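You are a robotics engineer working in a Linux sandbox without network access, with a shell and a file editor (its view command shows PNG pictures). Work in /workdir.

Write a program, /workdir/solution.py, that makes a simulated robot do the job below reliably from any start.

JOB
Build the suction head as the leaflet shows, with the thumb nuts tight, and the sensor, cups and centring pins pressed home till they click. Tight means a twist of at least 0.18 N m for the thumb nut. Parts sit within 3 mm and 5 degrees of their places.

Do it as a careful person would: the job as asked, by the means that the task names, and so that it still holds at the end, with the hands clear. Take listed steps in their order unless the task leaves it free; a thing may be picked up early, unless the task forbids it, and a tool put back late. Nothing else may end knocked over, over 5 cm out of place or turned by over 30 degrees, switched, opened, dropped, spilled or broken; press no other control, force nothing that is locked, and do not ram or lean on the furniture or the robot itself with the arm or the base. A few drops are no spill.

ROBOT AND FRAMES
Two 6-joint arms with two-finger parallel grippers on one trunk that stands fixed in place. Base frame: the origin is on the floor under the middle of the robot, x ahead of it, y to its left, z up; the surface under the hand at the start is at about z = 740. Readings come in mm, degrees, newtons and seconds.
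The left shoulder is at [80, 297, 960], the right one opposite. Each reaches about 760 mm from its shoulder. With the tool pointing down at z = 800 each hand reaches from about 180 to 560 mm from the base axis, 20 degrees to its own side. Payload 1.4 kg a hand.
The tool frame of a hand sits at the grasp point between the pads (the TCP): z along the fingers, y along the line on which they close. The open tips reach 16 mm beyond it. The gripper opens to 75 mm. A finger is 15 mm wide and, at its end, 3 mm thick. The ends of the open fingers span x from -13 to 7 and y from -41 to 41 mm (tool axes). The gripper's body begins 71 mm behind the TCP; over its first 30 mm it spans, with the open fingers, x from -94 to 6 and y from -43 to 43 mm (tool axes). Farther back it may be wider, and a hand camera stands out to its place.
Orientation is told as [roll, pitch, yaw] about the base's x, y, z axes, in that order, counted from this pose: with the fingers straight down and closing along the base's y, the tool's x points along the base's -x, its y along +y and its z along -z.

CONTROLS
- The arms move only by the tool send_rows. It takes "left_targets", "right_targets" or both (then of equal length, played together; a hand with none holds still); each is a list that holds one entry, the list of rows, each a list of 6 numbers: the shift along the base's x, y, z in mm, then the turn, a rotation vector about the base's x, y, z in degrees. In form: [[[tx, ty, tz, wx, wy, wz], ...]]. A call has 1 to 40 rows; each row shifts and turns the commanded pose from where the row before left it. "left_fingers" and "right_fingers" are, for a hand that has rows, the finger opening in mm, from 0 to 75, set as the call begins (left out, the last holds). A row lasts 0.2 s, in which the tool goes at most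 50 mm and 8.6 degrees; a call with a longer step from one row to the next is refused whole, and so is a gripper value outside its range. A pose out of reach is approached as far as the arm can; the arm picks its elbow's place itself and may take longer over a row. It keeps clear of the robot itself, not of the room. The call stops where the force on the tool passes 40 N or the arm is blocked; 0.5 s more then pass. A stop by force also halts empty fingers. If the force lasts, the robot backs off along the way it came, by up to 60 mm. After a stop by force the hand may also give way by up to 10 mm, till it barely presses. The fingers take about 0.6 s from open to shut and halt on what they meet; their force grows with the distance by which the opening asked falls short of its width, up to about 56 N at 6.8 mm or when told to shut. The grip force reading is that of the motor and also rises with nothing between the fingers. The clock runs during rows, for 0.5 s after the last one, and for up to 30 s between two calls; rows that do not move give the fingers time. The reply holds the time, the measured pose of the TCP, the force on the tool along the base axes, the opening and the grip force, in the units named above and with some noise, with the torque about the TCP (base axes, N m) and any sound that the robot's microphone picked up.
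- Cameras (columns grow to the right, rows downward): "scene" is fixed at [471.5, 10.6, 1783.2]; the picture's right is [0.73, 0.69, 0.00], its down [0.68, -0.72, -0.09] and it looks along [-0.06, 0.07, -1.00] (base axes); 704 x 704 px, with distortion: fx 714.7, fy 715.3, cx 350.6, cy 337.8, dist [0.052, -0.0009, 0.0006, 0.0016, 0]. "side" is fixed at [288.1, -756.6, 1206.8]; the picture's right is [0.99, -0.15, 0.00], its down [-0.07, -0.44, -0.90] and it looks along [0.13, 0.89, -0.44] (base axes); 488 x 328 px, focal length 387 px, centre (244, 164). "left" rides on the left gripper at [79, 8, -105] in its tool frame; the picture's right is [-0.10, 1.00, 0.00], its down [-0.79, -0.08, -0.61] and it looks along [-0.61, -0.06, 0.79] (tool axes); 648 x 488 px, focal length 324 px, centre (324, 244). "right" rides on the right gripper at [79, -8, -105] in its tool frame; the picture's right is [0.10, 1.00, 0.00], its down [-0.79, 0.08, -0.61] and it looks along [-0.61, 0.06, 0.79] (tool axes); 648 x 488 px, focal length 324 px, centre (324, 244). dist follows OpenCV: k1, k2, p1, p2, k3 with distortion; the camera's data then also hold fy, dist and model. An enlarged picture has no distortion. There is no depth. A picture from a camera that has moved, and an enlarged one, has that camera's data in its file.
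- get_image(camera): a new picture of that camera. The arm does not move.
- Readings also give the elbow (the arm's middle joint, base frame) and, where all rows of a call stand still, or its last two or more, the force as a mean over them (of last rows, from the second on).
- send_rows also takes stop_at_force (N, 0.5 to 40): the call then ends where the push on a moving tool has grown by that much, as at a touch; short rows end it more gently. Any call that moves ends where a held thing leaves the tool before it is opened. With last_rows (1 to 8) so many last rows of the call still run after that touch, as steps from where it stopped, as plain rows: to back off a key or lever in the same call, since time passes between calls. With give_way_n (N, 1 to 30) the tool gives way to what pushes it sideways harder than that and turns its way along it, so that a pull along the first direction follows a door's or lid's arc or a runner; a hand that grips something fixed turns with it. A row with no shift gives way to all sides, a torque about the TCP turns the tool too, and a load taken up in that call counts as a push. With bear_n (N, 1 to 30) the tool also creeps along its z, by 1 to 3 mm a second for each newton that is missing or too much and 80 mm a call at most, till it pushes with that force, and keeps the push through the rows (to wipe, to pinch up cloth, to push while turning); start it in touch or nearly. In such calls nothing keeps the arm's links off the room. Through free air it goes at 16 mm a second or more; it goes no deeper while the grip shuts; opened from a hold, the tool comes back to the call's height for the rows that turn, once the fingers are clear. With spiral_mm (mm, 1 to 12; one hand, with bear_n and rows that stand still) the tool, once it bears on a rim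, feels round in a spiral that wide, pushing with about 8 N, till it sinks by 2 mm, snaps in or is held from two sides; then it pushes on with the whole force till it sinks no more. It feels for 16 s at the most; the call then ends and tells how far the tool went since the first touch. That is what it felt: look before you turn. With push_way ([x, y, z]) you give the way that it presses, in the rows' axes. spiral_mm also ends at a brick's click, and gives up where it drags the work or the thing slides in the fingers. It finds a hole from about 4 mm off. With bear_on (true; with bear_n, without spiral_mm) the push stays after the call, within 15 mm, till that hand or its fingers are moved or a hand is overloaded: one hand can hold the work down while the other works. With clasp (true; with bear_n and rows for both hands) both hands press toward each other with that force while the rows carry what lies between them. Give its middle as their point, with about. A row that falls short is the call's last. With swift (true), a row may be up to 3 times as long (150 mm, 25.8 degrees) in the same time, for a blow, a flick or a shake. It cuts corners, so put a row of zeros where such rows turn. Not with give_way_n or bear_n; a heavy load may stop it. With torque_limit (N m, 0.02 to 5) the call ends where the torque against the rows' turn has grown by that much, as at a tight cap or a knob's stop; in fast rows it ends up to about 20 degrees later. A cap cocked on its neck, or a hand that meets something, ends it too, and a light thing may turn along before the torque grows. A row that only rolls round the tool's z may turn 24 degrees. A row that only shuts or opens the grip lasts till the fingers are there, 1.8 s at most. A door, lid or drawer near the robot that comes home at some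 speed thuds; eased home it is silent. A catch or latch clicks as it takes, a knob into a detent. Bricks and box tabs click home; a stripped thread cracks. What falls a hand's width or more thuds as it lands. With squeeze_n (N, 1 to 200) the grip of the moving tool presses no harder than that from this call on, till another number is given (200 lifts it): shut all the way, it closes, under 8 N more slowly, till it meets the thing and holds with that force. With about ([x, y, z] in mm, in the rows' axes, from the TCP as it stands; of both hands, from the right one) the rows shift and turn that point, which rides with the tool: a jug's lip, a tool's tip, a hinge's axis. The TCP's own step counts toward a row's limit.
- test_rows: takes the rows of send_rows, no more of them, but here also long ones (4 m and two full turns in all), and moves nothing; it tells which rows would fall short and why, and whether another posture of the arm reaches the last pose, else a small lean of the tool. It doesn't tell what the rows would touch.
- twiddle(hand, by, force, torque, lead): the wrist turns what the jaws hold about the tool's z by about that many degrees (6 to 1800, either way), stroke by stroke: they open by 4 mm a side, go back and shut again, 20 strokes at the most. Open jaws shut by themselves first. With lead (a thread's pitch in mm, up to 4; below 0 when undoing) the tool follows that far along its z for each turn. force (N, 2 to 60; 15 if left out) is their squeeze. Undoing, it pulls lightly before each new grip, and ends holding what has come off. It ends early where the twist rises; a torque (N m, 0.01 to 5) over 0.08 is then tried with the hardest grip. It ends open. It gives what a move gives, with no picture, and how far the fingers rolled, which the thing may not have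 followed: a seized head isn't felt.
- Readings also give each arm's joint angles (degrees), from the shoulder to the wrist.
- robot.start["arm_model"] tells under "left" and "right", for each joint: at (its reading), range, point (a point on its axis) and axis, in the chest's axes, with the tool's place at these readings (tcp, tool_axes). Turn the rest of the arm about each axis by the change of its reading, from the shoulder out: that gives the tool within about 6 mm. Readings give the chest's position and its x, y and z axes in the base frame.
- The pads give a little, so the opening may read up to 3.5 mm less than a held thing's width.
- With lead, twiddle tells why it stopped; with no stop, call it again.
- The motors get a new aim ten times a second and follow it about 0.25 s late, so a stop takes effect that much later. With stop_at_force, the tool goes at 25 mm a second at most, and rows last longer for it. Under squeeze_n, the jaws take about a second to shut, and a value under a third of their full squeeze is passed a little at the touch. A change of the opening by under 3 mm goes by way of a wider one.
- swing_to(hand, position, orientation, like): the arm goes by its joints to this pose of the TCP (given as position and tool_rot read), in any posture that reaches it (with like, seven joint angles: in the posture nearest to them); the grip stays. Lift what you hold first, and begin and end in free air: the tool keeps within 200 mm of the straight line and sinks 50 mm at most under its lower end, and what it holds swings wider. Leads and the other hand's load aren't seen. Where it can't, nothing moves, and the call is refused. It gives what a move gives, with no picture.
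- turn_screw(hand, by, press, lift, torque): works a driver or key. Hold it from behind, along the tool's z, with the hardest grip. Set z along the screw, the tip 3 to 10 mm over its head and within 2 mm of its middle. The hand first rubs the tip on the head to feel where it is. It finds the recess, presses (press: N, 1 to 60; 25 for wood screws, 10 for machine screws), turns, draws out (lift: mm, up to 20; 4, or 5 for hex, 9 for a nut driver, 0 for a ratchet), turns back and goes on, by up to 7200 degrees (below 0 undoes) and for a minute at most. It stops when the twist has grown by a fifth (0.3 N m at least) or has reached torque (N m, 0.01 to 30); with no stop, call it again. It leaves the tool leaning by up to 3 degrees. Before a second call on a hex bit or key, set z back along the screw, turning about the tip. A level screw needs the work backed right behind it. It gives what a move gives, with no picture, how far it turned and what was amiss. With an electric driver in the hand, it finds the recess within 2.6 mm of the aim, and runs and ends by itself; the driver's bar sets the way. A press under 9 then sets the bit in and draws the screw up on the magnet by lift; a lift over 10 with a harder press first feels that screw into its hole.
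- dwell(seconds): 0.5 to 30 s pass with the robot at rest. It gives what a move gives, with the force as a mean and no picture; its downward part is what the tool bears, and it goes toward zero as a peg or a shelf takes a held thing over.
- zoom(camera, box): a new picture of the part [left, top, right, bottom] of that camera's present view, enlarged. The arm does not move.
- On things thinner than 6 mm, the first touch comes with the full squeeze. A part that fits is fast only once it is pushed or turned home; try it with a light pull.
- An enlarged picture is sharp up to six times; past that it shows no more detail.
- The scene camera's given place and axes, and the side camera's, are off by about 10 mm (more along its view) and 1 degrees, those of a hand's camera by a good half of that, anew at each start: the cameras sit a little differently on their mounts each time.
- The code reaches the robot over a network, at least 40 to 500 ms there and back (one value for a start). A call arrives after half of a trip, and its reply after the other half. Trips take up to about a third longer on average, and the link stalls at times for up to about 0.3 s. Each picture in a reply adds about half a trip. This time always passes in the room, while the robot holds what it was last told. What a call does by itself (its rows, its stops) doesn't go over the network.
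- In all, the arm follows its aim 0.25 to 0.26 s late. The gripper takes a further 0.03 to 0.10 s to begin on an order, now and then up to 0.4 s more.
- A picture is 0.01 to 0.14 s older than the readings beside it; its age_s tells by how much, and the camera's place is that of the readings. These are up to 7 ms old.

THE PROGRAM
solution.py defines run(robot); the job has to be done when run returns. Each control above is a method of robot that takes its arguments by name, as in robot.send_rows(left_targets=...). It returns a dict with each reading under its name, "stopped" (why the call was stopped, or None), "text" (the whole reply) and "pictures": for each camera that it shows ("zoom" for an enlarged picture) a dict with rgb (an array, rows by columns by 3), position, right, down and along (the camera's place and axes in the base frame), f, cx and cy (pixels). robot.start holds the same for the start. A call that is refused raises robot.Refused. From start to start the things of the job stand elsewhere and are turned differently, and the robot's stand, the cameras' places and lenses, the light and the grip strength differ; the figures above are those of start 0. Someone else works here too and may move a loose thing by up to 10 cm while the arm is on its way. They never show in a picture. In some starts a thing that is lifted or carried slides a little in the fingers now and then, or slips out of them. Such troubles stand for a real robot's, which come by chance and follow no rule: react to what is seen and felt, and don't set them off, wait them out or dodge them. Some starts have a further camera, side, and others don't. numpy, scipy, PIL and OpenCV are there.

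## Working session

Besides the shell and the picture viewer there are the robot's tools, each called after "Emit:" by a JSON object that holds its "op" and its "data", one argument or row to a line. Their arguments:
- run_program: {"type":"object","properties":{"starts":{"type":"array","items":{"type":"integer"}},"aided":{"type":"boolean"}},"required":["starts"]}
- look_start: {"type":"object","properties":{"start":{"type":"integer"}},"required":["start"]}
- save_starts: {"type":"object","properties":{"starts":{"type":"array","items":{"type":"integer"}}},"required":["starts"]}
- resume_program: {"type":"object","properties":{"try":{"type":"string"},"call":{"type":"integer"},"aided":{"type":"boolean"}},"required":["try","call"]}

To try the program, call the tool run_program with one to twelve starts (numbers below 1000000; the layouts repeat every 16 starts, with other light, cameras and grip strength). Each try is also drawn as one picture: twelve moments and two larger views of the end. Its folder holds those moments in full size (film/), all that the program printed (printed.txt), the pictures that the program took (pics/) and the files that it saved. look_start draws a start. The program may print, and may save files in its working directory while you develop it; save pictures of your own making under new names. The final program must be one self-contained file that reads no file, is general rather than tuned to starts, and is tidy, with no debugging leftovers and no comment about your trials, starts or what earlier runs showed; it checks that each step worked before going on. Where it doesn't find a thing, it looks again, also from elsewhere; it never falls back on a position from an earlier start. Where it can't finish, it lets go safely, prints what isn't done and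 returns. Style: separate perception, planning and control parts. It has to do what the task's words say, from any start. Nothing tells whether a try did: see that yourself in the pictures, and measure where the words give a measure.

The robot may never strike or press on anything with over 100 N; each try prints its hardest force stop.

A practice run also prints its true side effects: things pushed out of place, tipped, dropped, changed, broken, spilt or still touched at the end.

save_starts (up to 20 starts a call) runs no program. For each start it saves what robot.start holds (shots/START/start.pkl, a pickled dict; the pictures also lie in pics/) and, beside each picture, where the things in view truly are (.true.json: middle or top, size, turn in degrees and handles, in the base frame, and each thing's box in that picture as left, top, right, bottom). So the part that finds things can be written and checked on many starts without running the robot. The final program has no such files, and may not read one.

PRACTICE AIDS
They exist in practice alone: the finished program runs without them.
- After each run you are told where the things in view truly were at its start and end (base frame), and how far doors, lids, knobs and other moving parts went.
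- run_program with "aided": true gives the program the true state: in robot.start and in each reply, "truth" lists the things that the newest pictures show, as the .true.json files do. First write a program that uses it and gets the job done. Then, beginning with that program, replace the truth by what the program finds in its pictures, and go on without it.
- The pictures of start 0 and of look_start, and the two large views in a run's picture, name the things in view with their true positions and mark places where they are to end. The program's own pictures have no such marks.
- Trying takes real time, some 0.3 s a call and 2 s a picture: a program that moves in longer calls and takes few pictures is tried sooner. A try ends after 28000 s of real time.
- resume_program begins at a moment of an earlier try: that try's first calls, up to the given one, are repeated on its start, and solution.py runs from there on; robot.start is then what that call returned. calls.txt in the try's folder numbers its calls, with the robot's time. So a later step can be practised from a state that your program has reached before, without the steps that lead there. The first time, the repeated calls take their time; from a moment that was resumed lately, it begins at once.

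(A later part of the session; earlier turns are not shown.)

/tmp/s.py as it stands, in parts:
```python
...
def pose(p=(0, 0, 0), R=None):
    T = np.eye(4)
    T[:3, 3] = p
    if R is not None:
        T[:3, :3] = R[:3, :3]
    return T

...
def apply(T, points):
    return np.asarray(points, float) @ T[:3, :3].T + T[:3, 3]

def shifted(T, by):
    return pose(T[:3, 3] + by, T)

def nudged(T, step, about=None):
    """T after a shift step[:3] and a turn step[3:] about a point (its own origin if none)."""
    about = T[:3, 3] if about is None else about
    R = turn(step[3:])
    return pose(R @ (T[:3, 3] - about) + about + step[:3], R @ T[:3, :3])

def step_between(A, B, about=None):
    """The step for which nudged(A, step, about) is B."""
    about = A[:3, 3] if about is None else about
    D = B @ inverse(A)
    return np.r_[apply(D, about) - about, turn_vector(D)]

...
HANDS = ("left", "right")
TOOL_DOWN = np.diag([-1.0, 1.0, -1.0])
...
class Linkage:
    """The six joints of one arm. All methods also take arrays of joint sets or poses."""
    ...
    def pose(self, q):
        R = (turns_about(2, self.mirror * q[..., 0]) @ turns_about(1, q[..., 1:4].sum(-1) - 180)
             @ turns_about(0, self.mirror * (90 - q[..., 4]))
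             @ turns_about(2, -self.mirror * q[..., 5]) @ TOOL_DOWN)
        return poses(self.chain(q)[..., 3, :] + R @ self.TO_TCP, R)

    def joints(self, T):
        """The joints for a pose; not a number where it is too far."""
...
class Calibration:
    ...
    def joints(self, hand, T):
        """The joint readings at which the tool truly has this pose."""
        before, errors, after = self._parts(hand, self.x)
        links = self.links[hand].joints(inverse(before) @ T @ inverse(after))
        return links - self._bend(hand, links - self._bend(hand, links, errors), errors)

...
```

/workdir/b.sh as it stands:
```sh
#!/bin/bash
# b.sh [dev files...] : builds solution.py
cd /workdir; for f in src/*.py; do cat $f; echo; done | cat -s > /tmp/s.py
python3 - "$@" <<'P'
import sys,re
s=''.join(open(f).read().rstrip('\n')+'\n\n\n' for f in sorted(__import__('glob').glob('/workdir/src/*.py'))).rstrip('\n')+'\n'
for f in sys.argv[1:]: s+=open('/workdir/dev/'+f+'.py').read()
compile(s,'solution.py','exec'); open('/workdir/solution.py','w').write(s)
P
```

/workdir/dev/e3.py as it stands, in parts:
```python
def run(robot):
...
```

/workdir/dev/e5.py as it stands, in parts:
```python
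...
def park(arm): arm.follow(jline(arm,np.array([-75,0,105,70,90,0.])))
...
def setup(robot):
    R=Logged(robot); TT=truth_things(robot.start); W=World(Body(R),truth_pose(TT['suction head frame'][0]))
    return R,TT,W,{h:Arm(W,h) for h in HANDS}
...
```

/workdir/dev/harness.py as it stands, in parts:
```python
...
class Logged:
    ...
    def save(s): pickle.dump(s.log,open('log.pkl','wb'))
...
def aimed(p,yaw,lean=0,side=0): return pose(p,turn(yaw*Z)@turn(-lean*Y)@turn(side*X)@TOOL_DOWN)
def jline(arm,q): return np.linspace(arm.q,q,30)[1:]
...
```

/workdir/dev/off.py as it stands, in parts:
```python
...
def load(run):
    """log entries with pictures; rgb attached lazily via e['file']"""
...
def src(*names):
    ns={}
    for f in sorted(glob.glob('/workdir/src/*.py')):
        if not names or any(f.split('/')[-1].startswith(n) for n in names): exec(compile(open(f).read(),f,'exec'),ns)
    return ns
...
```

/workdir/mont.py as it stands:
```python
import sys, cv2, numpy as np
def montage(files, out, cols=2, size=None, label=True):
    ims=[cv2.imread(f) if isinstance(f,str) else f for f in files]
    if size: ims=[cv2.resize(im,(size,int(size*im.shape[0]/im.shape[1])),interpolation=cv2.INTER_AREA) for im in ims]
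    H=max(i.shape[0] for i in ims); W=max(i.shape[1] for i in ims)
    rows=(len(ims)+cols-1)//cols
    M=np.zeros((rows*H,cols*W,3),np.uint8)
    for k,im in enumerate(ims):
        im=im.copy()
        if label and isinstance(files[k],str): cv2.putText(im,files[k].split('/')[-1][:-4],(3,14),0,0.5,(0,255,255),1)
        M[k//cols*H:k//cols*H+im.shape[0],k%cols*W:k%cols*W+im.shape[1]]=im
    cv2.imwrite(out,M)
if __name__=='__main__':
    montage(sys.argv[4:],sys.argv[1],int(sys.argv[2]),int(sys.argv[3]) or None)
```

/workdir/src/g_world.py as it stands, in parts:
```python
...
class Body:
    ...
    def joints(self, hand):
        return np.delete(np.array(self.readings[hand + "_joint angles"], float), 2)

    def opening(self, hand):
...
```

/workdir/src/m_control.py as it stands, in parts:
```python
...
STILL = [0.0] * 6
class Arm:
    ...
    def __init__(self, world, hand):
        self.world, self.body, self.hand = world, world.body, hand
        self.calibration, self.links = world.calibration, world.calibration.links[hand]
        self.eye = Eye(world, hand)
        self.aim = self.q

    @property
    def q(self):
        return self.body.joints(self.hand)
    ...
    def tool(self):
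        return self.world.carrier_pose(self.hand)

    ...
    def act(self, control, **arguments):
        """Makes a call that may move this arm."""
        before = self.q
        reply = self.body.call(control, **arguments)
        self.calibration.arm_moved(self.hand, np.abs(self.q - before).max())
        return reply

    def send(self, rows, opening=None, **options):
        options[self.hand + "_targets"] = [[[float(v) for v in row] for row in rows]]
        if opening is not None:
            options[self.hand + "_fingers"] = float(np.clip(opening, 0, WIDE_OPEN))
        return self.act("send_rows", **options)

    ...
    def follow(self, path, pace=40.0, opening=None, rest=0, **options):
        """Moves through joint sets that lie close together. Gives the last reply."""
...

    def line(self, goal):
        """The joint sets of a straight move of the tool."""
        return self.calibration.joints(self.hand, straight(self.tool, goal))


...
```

View /workdir/v/a.png

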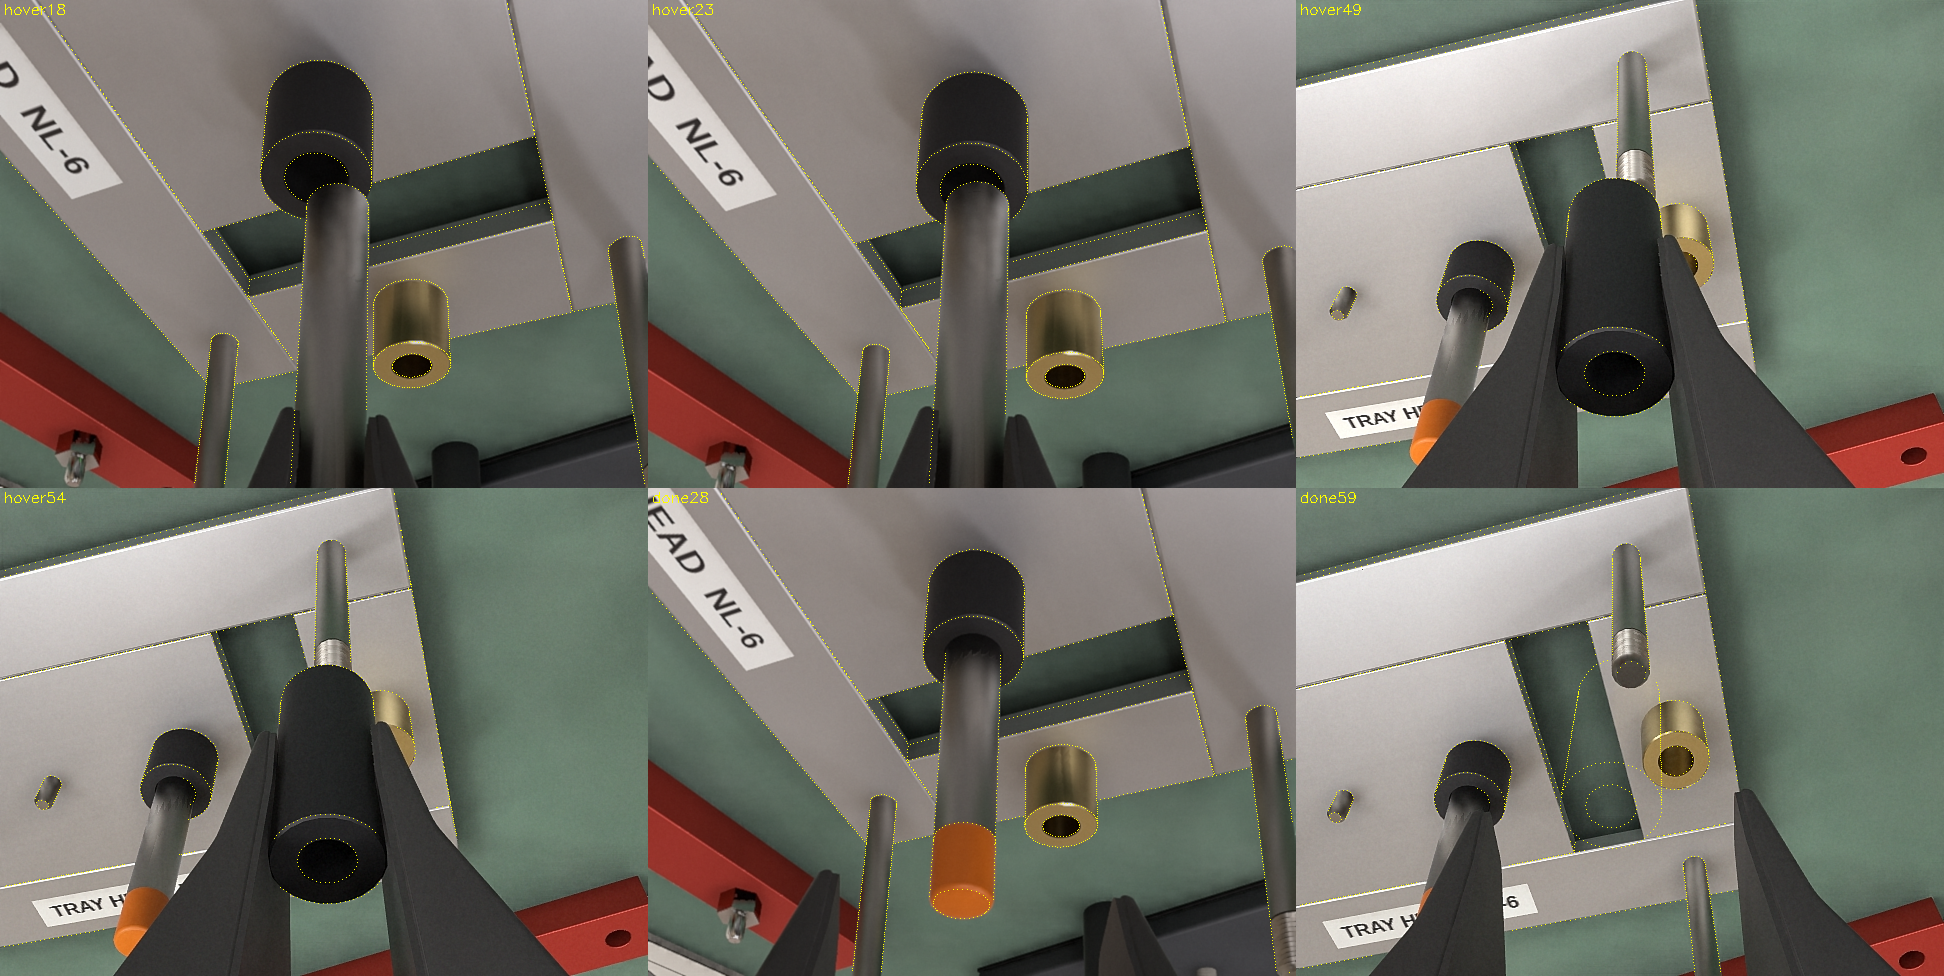

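```bash
cd /workdir; cat > dev/lag.py <<'E'
import sys; sys.path.insert(0,'/workdir/dev')
from off import *
G=src('a','b','c','d','f'); globals().update(G)
np.set_printoptions(suppress=True,linewidth=170,precision=2,formatter={'float':'{:5.2f}'.format})
def track(run,h,a,b):
    L=pickle.load(open(f'/workdir/runs/{run}/log.pkl','rb')); k=Linkage(h); st=pickle.load(open('/workdir/shots/%d/start.pkl'%(int(run.split('start')[1])%16),'rb'))
    qp=np.delete(st[h+'_joint angles'],2); C=k.pose(qp); cp=qp
    for e in L:
        if h+'_targets' not in e['kw'] or e['name']!='send_rows': continue
        for r in e['kw'][h+'_targets'][0]: C=nudged(C,np.array(r))
        q=np.delete(e['r'][h+'_joint angles'],2); c=k.joints(C)
        if a<=e['n']<=b: print(e['n'],'dq',q-qp,'dc',c-cp,'lead',c-q,'dp',(k.pose(q)-k.pose(qp))[:3,3])
        if 'now the measured' in e['r']['text']: C=k.pose(q); c=q
        qp,cp=q,c
if __name__=='__main__': track(sys.argv[1],sys.argv[2],int(sys.argv[3]),int(sys.argv[4]))
E
python3 dev/lag.py 009_start0 left 37 57;  python3 dev/lag.py 009_start0 right 15 27; cat dev/e3.py
```

```text
37 dq [-30.90 28.00 -35.30 18.80  9.10 40.90] dc [-31.04 28.07 -35.12 18.29 10.59 41.99] lead [-0.58  0.01  0.21 -0.48  0.19  0.07] dp [122.80 175.97 -35.98]
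38 dq [ 0.00  1.40  7.00 -8.60  0.00  0.00] dc [ 0.00  1.75  7.22 -8.46 -0.67 -0.73] lead [-0.58  0.36  0.43 -0.34 -0.47 -0.66] dp [-0.90  0.12 -41.62]
41 dq [-0.50  4.30  5.30 -9.50 -0.10 -0.50] dc [-0.45  4.13  5.96 -10.08  0.01 -0.44] lead [-0.53  0.19  1.09 -0.92 -0.37 -0.60] dp [-1.15  3.91 -55.87]
42 dq [ 0.00  0.00  0.00 -0.20  0.00  0.00] dc [ 0.00 -1.57  0.01  0.00  0.00  0.01] lead [-0.53 -1.38  1.10 -0.72 -0.36 -0.59] dp [ 0.83 -0.10 -0.18]
43 dq [ 0.00  0.00  0.00  0.00  0.00  0.00] dc [ 0.00 -0.00  0.00  0.00  0.00  0.00] lead [-0.53 -1.38  1.10 -0.72 -0.36 -0.58] dp [ 0.00  0.00  0.00]
44 dq [-0.10  0.00  0.00  0.00  0.00 -0.10] dc [ 0.00  0.00  0.00  0.00  0.00  0.00] lead [-0.43 -1.38  1.10 -0.72 -0.36 -0.48] dp [ 0.10  0.80 -0.00]
45 dq [ 0.10 -6.40 -13.00 19.90  0.00  0.00] dc [ 0.18 -6.41 -14.52 20.91  0.01  0.08] lead [-0.35 -1.39 -0.42  0.29 -0.35 -0.40] dp [-0.84 -0.63 106.43]
46 dq [16.00 -18.50 21.70 -3.20 -0.60 -0.40] dc [16.29 -18.10 22.20 -3.47 -0.74 -0.23] lead [-0.06 -1.00  0.08  0.02 -0.49 -0.23] dp [-91.70 -87.69 40.01]
47 dq [-0.10  2.80  7.20 -9.60  0.00  0.70] dc [-0.50  3.83  8.05 -10.32  0.00  0.81] lead [-0.46  0.03  0.93 -0.69 -0.48 -0.12] dp [ 0.33 -0.06 -49.43]
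50 dq [-0.30 -0.60  0.80 -0.30  0.60 -0.80] dc [-0.21 -1.81  0.47 -0.03  1.19 -1.00] lead [-0.37 -1.18  0.61 -0.43  0.11 -0.32] dp [-0.34  4.67  0.53]
51 dq [ 0.20 -0.10  0.20 -0.30 -0.10  0.60] dc [ 0.00 -0.01 -0.07 -0.01 -0.71  0.76] lead [-0.56 -1.09  0.33 -0.14 -0.50 -0.16] dp [-0.50 -1.92 -0.35]
52 dq [-0.20  0.00 -0.40  0.50 -0.10 -0.50] dc [ 0.00 -0.01 -1.16  0.75 -0.01 -0.76] lead [-0.36 -1.10 -0.42  0.12 -0.42 -0.41] dp [ 0.62  1.16  1.77]
55 dq [ 0.60  0.00  1.80 -3.60  0.70  0.20] dc [ 0.00  0.00  0.00  0.00  0.00  0.00] lead [-0.96 -1.10 -2.22  3.72 -1.12 -0.61] dp [ 4.02 -3.63 -9.13]
56 dq [ 0.00  1.70  0.30 -2.00 -0.20  0.40] dc [ 0.00  0.00  0.00  0.00  0.00  0.00] lead [-0.96 -2.80 -2.52  5.72 -0.92 -1.01] dp [ 2.96 -2.22 -12.60]
57 dq [ 0.10 -1.80 -6.60  9.30 -0.40  0.00] dc [ 0.19 -1.97 -9.78 10.70 -0.02  0.18] lead [-0.88 -2.97 -5.70  7.12 -0.53 -0.83] dp [-1.04 -1.50 40.78]
15 dq [36.20 19.40 -36.80 17.50 -0.80  0.70] dc [36.18 21.35 -37.36 17.97 -0.73  0.81] lead [-0.18  0.95 -1.21  0.61 -0.28 -0.10] dp [-74.58 298.42 22.32]
16 dq [-0.30  2.20  7.40 -9.10  0.10 -0.60] dc [-0.49  2.00  9.15 -10.67  0.58 -0.79] lead [-0.37  0.75  0.53 -0.96  0.19 -0.29] dp [ 2.16 -2.75 -49.86]
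19 dq [-0.30  0.90 -1.30  1.50  0.20  0.00] dc [-0.30  0.72 -2.72  2.73  0.27 -0.04] lead [-0.38  0.58 -0.88  0.26  0.26 -0.33] dp [ 1.39 -3.28 -2.47]
20 dq [ 0.00 -0.10 -0.70  0.10 -0.10  0.00] dc [ 0.01 -1.54 -0.05 -0.73 -0.70 -0.09] lead [-0.37 -0.86 -0.23 -0.56 -0.33 -0.42] dp [ 2.11  2.53  4.47]
21 dq [ 0.00 -0.10  0.70 -0.40  0.00  0.00] dc [ 0.01  0.02  1.20  0.02  0.16 -0.01] lead [-0.36 -0.74  0.27 -0.14 -0.18 -0.43] dp [-1.16 -1.17 -2.43]
24 dq [ 0.20  0.40  5.50 -7.20  0.30  0.10] dc [ 0.00  0.00  0.00  0.00  0.00  0.00] lead [-0.56 -1.14 -5.23  7.06 -0.48 -0.53] dp [-0.68  0.77 -25.32]
25 dq [ 0.00  0.00  0.00 -0.10  0.00  0.00] dc [ 0.00  0.00 -0.00  0.00  0.00  0.00] lead [ 0.00  0.00 -0.00  0.10  0.00  0.00] dp [ 0.29  0.29  0.10]
26 dq [-0.20 -9.50  5.30  4.60 -0.10 -0.30] dc [-0.37 -10.65  5.38  5.44 -0.40 -0.51] lead [-0.17 -1.15  0.08  0.94 -0.30 -0.21] dp [-18.43 -20.98 48.10]
def run(robot):
    d=Dev(robot)
    d.go('left',[200,450,940],toolR(30),quiet=True)
    h='right'; k=d.kin[h]
    d.go(h,[330,-150,930],toolR(20),quiet=True)
    d.go(h,[430,-100,890],toolR(25),quiet=True)
    q0=k.ik(*d.cmd[h])
    seq=list(np.arange(1,9)*.3)+list(2.4-np.arange(1,17)*.3)+list(-2.4+np.arange(1,9)*.3)
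    for s in seq:
        d.go(h,*k.fk(q0+s*np.array([1,1,1,-1,1,1])),quiet=True,still=0)
    for s in (2,-2,2,0,-1,1,0):
        d.go(h,*k.fk(q0+s*np.array([1,1,1,-1,1,1])),quiet=True,still=0)
        d.call('dwell',seconds=1)
    for s in (2,-2,2,0,-1,1,0):
        d.go(h,*k.fk(q0+s*np.array([1,1,1,-1,1,1])),quiet=True,still=0,v=4,w=0.5)
    d.save()
```

```bash
cd /workdir
python3 - <<'E'
s=open('/workdir/src/g_world.py').read()
s=s.replace('''        return np.delete(np.array(self.readings[hand + "_joint angles"], float), 2)
''','''        """The joint angles, from the tool's pose, which is read more finely than they are."""
        R = Rotation.from_euler("xyz", self.readings[hand + "_tool_rot"], degrees=True).as_matrix()
        fine = Linkage(hand).joints(pose(self.readings[hand + "_position"], R @ TOOL_DOWN))
        coarse = np.delete(np.array(self.readings[hand + "_joint angles"], float), 2)
        return fine if np.abs(fine - coarse).max() < 1.5 else coarse
''')
open('/workdir/src/g_world.py','w').write(s)
s=open('/workdir/src/m_control.py').read()
s=s.replace('''    def line(self, goal):''','''    def set_aim(self, *aims):
        """Gives the joints these aims, one row each."""
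        T = self.links.pose(np.array([self.aim, *aims]))
        reply = self.send([step_between(a, b) for a, b in zip(T, T[1:])] + [STILL])
        self.aim = self.q if reply["stopped"] else aims[-1]
        return reply

    def relax(self):
        """Sets the aim to where the arm is, so that it no longer pushes."""
        self.aim = self.q
        self.act("swing_to", hand=self.hand, position=self.body.readings[self.hand + "_position"],
                 orientation=self.body.readings[self.hand + "_tool_rot"])

    def levers(self, point):
        """How far a point of the tool moves for a degree of each joint."""
        places = self.calibration.tool(self.hand, self.q + np.vstack([0 * self.q, np.eye(6) / 10]))
        places = places[:, :3, :3] @ point + places[:, :3, 3]
        return 10 * (places[1:] - places[0]).T

    def trim(self, point, goal, way, tolerance=0.4, tries=6):
        """Puts a point of the tool on a line, by the two wrist joints, which move most finely.

        A joint only stops well after a run-up. Gives how far off the point stays.
        """
        across = np.linalg.svd(way[None])[2][1:]
        for attempt in range(tries + 1):
            q, miss = self.q, across @ (goal - apply(self.tool, point))
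            if np.linalg.norm(miss) < tolerance or attempt == tries:
                return np.linalg.norm(miss)
            levers = across @ self.levers(point)[:, 3:5]
            need = np.linalg.solve(levers, miss)
            need *= np.abs(need) * np.linalg.norm(levers, axis=0) > 0.6 * tolerance
            need = np.r_[0, 0, 0, np.clip(need, -2.5, 2.5), 0]
            side = np.sign(need)
            back = q + side * np.minimum(np.abs(need) - 0.5 - self.LAG, 0)
            aim = q + need + side * self.stop_lag
            self.set_aim(back, back, (back + aim) / 2, (back + 7 * aim) / 8, aim)
            lag = np.clip(side * (aim - self.q), 0, 1)
            self.stop_lag += 0.6 * np.abs(side) * (lag - self.stop_lag)
            print('   trim',miss.round(2),need[3:5].round(2),(lag[3:5]*100).round(),((self.q-q)*100).round()) # DEV

    def line(self, goal):''')
s=s.replace('''        self.aim = self.q

    @property
    def q''','''        self.aim, self.stop_lag = self.q, self.LAG.copy()

    @property
    def q''')
open('/workdir/src/m_control.py','w').write(s)
E
cat > dev/e7.py <<'E'
def run(robot):
    R,TT,W,A=setup(robot); r,l=A['right'],A['left']; rng=np.random.default_rng(0); np.set_printoptions(precision=2)
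    try:
        q=r.q; t=W.body.readings['time_s']; r.relax(); print('relax',r.q-q,W.body.readings['time_s']-t)
        park(l)
        for p,yaw,lean in(([400,-100,900],30,0),([560,-60,900],30,25),([330,-250,900],90,0)):
            T=aimed(p,yaw,lean); r.follow(jline(r,W.calibration.joints('right',shifted(T,[0,0,30]))))
            for k in range(2):
                r.follow(r.line(T),pace=15,rest=1); print('arrive',step_between(T,r.tool)[:3],'lead',r.aim-r.q)
                print('trim',round(r.trim(np.array([0,0,20.]),apply(T,[0,0,20.])+rng.normal(0,1,3),Z),2))
                q=r.q; p0=r.tool[:3,3]; d=r.levers(np.zeros(3))[:,1]; r.set_aim(q+[0,1,0,0,0,0],q+[0,1.4,0,0,0,0],q+[0,1.8,0,0,0,0]); print('dip',r.q-q,r.tool[:3,3]-p0,d)
                r.follow(r.line(shifted(T,[3,-4,25])))
            q=r.q; t=W.body.readings['time_s']; r.relax(); print('relax',r.q-q,W.body.readings['time_s']-t)
    finally: R.save()
E
./b.sh harness e5 e7
```

```text
(no output)
```

Emit:
{"op": "run_program", "data": {
  "starts": [0],
  "aided": true
}}

```text
start 0: the program ran to its end; ended at 101 s after 57 calls; force stops 0; side effects: none; picture: runs/010_start0/film.png
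truly, at the start (base frame, mm): suction head frame middle [410.0, 54.0, 785.0], turned 75.0 degrees; vacuum block middle [566.0, -177.0, 766.0], turned 88.0 degrees; spacer sleeve middle [525.0, 411.0, 762.0], turned -169.0 degrees; spacer sleeve middle [258.0, 249.0, 762.0], turned 111.0 degrees; spacer sleeve middle [475.0, 250.0, 762.0], turned 10.0 degrees; spacer sleeve middle [242.0, 287.0, 762.0], turned -161.0 degrees; cup rail middle [252.0, 70.0, 756.0], turned -82.0 degrees; cup rail middle [561.0, 93.0, 756.0], turned 86.0 degrees; tray sensor middle [495.0, -210.0, 793.0], turned 90.0 degrees; thumb nut middle [416.0, 445.0, 748.0], turned -91.0 degrees; thumb nut middle [350.0, 358.0, 760.0], turned 170.0 degrees; thumb nut middle [220.0, 336.0, 748.0], turned -50.0 degrees; thumb nut middle [466.0, 411.0, 748.0], turned -88.0 degrees; suction cup middle [421.0, -256.0, 754.0], turned -15.0 degrees; suction cup middle [315.0, -251.0, 754.0], turned 164.0 degrees; suction cup middle [259.0, -98.0, 754.0], turned 109.0 degrees
truly, at the end (base frame, mm): suction head frame middle [410.0, 54.0, 785.0], turned 75.0 degrees; vacuum block middle [566.0, -177.0, 766.0], turned 88.0 degrees; spacer sleeve middle [525.0, 411.0, 762.0], turned -169.0 degrees; spacer sleeve middle [258.0, 249.0, 762.0], turned 111.0 degrees; spacer sleeve middle [475.0, 250.0, 762.0], turned 10.0 degrees; spacer sleeve middle [242.0, 287.0, 762.0], turned -161.0 degrees; cup rail middle [252.0, 70.0, 756.0], turned -82.0 degrees; cup rail middle [561.0, 93.0, 756.0], turned 86.0 degrees; tray sensor middle [495.0, -210.0, 793.0], turned 90.0 degrees; thumb nut middle [416.0, 445.0, 748.0], turned -91.0 degrees; thumb nut middle [350.0, 358.0, 760.0], turned 170.0 degrees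; thumb nut middle [220.0, 336.0, 748.0], turned -50.0 degrees; thumb nut middle [466.0, 411.0, 748.0], turned -88.0 degrees; suction cup middle [421.0, -256.0, 754.0], turned -15.0 degrees; suction cup middle [315.0, -251.0, 754.0], turned 164.0 degrees; suction cup middle [259.0, -98.0, 754.0], turned 109.0 degrees
3. -10.  -4.]
   trim [ 0.15 -0.65] [-0.14  0.  ] [53. -0.] [-2. -0. -0. 10. 10.  8.]
trim 1.11
dip [-0.08  0.79 -0.    0.12 -0.01  0.02] [-0.9 -1.1 -5. ] [-0.91 -0.53 -6.51]
relax [ 0.07 -0.05  0.07 -0.12  0.1   0.07] 1.0
arrive [-0.5 -1.2 -3. ] lead [-0.19 -0.71 -0.12  0.    0.25 -0.17]
   trim [ 2.22 -1.87] [-0.6  -0.37] [93. 41.] [ 10.  38. -56.  -9. -42.   1.]
   trim [-0.76 -1.06] [-0.14  0.35] [ 0. 23.] [   2.  -22.   38. -100.   55.    5.]
   trim [-0.8   2.56] [ 0.6  -0.12] [100.  23.] [  2. -11.  86. -23. -20.  -9.]
   trim [-0.6   0.28] [0.12 0.13] [54. 47.] [-5.  2. 99. 30. -8.  0.]
   trim [ 1.86 -4.4 ] [-1.07  0.  ] [82. -0.] [  6.  -3. -11. -86.   5.   9.]
   trim [-0.47 -0.71] [-0.1   0.22] [74. 53.] [ -2.  13. -25.  -9.   8.  -1.]
trim 0.8
dip [ 0.04  0.21  0.92 -0.63  0.01 -0.07] [-1.1 -0.2 -6.3] [-1.1  -0.53 -9.37]
arrive [ -4.9  -2.5 -12.3] lead [ 0.3  -1.36 -0.67 -0.43  0.45  0.33]
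   trim [ 2.11 -4.2 ] [-1.05 -0.  ] [25. -0.] [  -2.   -5.   48. -153.    1.    2.]
   trim [0.17 0.43] [ 0.07 -0.1 ] [100.  53.] [  2. -24. 143. -59.  -5.   0.]
   trim [ 1.03 -2.26] [-0.56  0.  ] [ 0. -0.] [  -2.    0.  113. -165.   10.    9.]
   trim [0.3 0.3] [ 0.   -0.12] [ 0. 33.] [ -3.  -8. 114. -84. -30.  -4.]
   trim [ 0.14 -0.8 ] [-0.18  0.  ] [ 0. -0.] [  -1.    0.   93. -104.    9.   -1.]
trim 0.26
dip [ 0.01  0.36  0.73 -0.59  0.04 -0.01] [-1.  -0.5 -6.7] [-1.44 -0.68 -9.31]
relax [ 0.04 -0.27  0.57 -0.4   0.01  0.04] 1.0
arrive [-1.3 -0.5 -2.3] lead [-0.32  0.68  0.14 -0.05  0.19 -0.28]
   trim [0.35 0.96] [ 0.17 -0.2 ] [33. 51.] [15.  5. -5. -3. -9.  5.]
   trim [-0.78  1.06] [0.28 0.12] [29. 24.] [ 6. -8.  7. 24. 35. -4.]
   trim [0.46 0.12] [-0.   -0.14] [-0. 44.] [ 3.  6. -6. 10. -3.  3.]
trim 0.28
dip [-0.01  1.29  0.06 -0.06  0.08  0.  ] [-1.4 -0.8 -5.8] [-1.02 -0.36 -4.34]
arrive [-0.6 -1.4 -1.8] lead [ 0.52  0.4   0.6  -0.48  0.42  0.57]
   trim [ 0.89 -0.04] [-0.07 -0.25] [64. 46.] [ -3.   4.  -8.  30. -19.  -4.]
   trim [ 0.76 -1.05] [-0.27 -0.12] [64. 17.] [-22.   1.  -1. -13. -38.  -2.]
   trim [ 0.41 -0.65] [-0.16 -0.  ] [21. -0.] [ -4.  -0.   3. -53.   7.   7.]
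   trim [0.08 1.53] [ 0.31 -0.17] [57. 42.] [ 6.  3. -3. 10. -3. -4.]
   trim [-0.22  1.19] [ 0.26 -0.  ] [45.  0.] [-13.   3.  -2.  30.  -0.  -3.]
   trim [0.81 0.09] [-0.   -0.25] [ 0. 42.] [ -0.  -6.   8.  -8. -19.  -0.]
trim 0.27
dip [ 0.01  1.16 -0.06  0.07  0.02  0.01] [-1.2 -0.4 -4.8] [-1.04 -0.35 -4.38]
relax [ 0.09 -0.06  0.17 -0.14 -0.1  -0.01] 0.8999999999999915
```

```bash
cd /workdir; cat > dev/lag2.py <<'E'
from lag import *
rows=[]
def fq(r,h):
    R=Rotation.from_euler('xyz',r[h+'_tool_rot'],degrees=True).as_matrix(); return Linkage(h).joints(pose(r[h+'_position'],R@TOOL_DOWN))
for run in('004_start0','004_start14','004_start15','010_start0'):
  L=pickle.load(open(f'/workdir/runs/{run}/log.pkl','rb')); st=pickle.load(open('/workdir/shots/%d/start.pkl'%(int(run.split('start')[1])%16),'rb'))
  for h in HANDS:
    k=Linkage(h); qp=fq(st,h); C=k.pose(qp)
    for e in L:
        if e['name']=='swing_to' and e['kw']['hand']==h: C=k.pose(qp); qp=fq(e['r'],h)
        if h+'_targets' not in e['kw'] or e['name']!='send_rows': continue
        if 'meet' in e['r']['text'] or 'out of reach' in e['r']['text']: break
        for r in e['kw'][h+'_targets'][0]: C=nudged(C,np.array(r))
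        q=fq(e['r'],h); c=k.joints(C); rows.append(np.r_[q,c-q,q-qp,run=='010_start0']); qp=q
A=np.array(rows); import matplotlib; matplotlib.use('Agg')
E
python3 -c "import matplotlib" 2>&1; cd dev; sed -i 's/; import matplotlib.*//' lag2.py; cat >> lag2.py <<'E'
for lo,hi in((20,45),(45,55),(55,65),(65,80),(80,95),(95,110),(110,150)):
    m=(A[:,2]>lo)&(A[:,2]<=hi); out=[]
    for j in(1,2,3):
        for s in(1,-1):
            k=m&(A[:,12+j]*s>.8); out.append('%5.2f(%.2f,%2d)'%(A[k,6+j].mean(),A[k,6+j].std(),k.sum()) if k.any() else ' '*14)
        out.append('|')
    print(lo,hi,*out)
print(A[A[:,-1]==1][14:30,[1,2,3,7,8,9,13,14,15]])
E
python3 lag2.py
```

```text
Traceback (most recent call last):
  File "<string>", line 1, in <module>
    import matplotlib
ModuleNotFoundError: No module named 'matplotlib'
20 45  1.08(0.45, 6) -1.03(0.32, 2) | -0.91(0.34, 9) -0.98(1.02, 6) |  0.48(0.57, 6)  0.04(0.50, 8) |
45 55  0.68(0.45, 2)                |                -0.41(0.52, 2) | -0.21(0.00, 1)  0.60(0.00, 1) |
55 65  0.90(0.18, 7) -0.87(0.09, 2) |  0.90(0.11, 2) -0.79(0.27, 9) |  0.35(0.21, 9) -0.24(0.46, 2) |
65 80  0.92(0.28,11) -0.96(0.00, 1) |  0.47(0.32, 3) -0.85(0.52,10) |  0.52(0.27, 5)  0.03(0.46, 7) |
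80 95  0.72(0.27,13) -0.98(0.25, 9) |  0.79(0.36, 9) -0.62(0.38,13) |  0.20(0.27,11) -0.58(0.40,11) |
95 110  0.67(0.45,23) -0.61(0.38,18) |  0.64(0.40,18) -0.57(0.49,24) |  0.22(0.32,25) -0.18(0.37,17) |
110 150  0.63(0.15, 9) -0.40(0.50,48) |  0.40(0.55,47) -0.49(0.17, 7) |  0.17(0.34,13) -0.54(0.30,38) |
[[39.08 70.31 70.21 -0.04  0.04 -0.34  0.04 -0.04 -0.40]
 [39.13 70.23 70.65 -0.05  0.08  0.19  0.05 -0.08  0.43]
 [39.13 70.23 70.75  0.00  0.00 -0.53 -0.00 -0.00  0.10]
 [39.91 70.22 70.87  1.01  0.00 -0.12  0.79 -0.00  0.12]
 [39.43 64.40 76.27 -1.02 -0.58  0.48 -0.48 -5.82  5.40]
 [63.64 18.75 71.19  2.71 -3.83  2.39 24.27 -45.72 -4.96]
 [57.76 38.53 59.07 -0.71 -0.12  0.00 -5.88 19.79 -12.12]
 [58.13 37.98 58.98 -0.38  0.56 -0.93  0.38 -0.56 -0.09]
 [57.91 38.36 57.98  0.22 -0.38  0.13 -0.22  0.38 -1.00]
 [57.80 39.21 57.75  0.11 -0.86  1.12 -0.11  0.86 -0.23]
 [57.83 40.20 58.05 -0.02 -0.99  0.54  0.02  0.99  0.30]
 [57.79 40.09 57.19  0.03  0.11 -0.82 -0.03 -0.11 -0.86]
 [57.93 39.84 57.09 -0.13  0.25 -0.74  0.13 -0.25 -0.09]
 [58.14 40.76 56.47  1.59 -0.92  0.63  0.21  0.92 -0.63]
 [62.39 23.69 69.31  1.76 -3.13  1.61  4.25 -17.07 12.84]
 [58.40 39.08 59.51 -1.36 -0.67 -0.43 -3.99 15.39 -9.80]]
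```

```bash
cd /workdir; ls; wc -l src/* dev/*.py; cat b.sh
```

```text
b.sh
dev
mont.py
pics
runs
shots
solution.py
src
start0
v
   14 src/a_head.py
  253 src/b_geom.py
  104 src/c_shapes.py
  177 src/d_fit.py
  171 src/f_arm.py
   76 src/g_world.py
   85 src/h_eyes.py
  129 src/m_control.py
   67 dev/base.py
   44 dev/bundle.py
   32 dev/common.py
   44 dev/e1.py
   24 dev/e2.py
   16 dev/e3.py
   11 dev/e4.py
   66 dev/e5.py
   16 dev/e6.py
   14 dev/e7.py
   31 dev/harness.py
   15 dev/lag.py
   23 dev/lag2.py
   26 dev/m_arm.py
   13 dev/m_body.py
   20 dev/m_col.py
   38 dev/m_finger.py
   22 dev/m_frame.py
   39 dev/m_parts.py
   19 dev/m_tray.py
   24 dev/m_tray2.py
   26 dev/off.py
   23 dev/t_arm.py
 1662 total
#!/bin/bash
# b.sh [dev files...] : builds solution.py
cd /workdir; for f in src/*.py; do cat $f; echo; done | cat -s > /tmp/s.py
python3 - "$@" <<'P'
import sys,re
s=''.join(open(f).read().rstrip('\n')+'\n\n\n' for f in sorted(__import__('glob').glob('/workdir/src/*.py'))).rstrip('\n')+'\n'
for f in sys.argv[1:]: s+=open('/workdir/dev/'+f+'.py').read()
compile(s,'solution.py','exec'); open('/workdir/solution.py','w').write(s)
P
```

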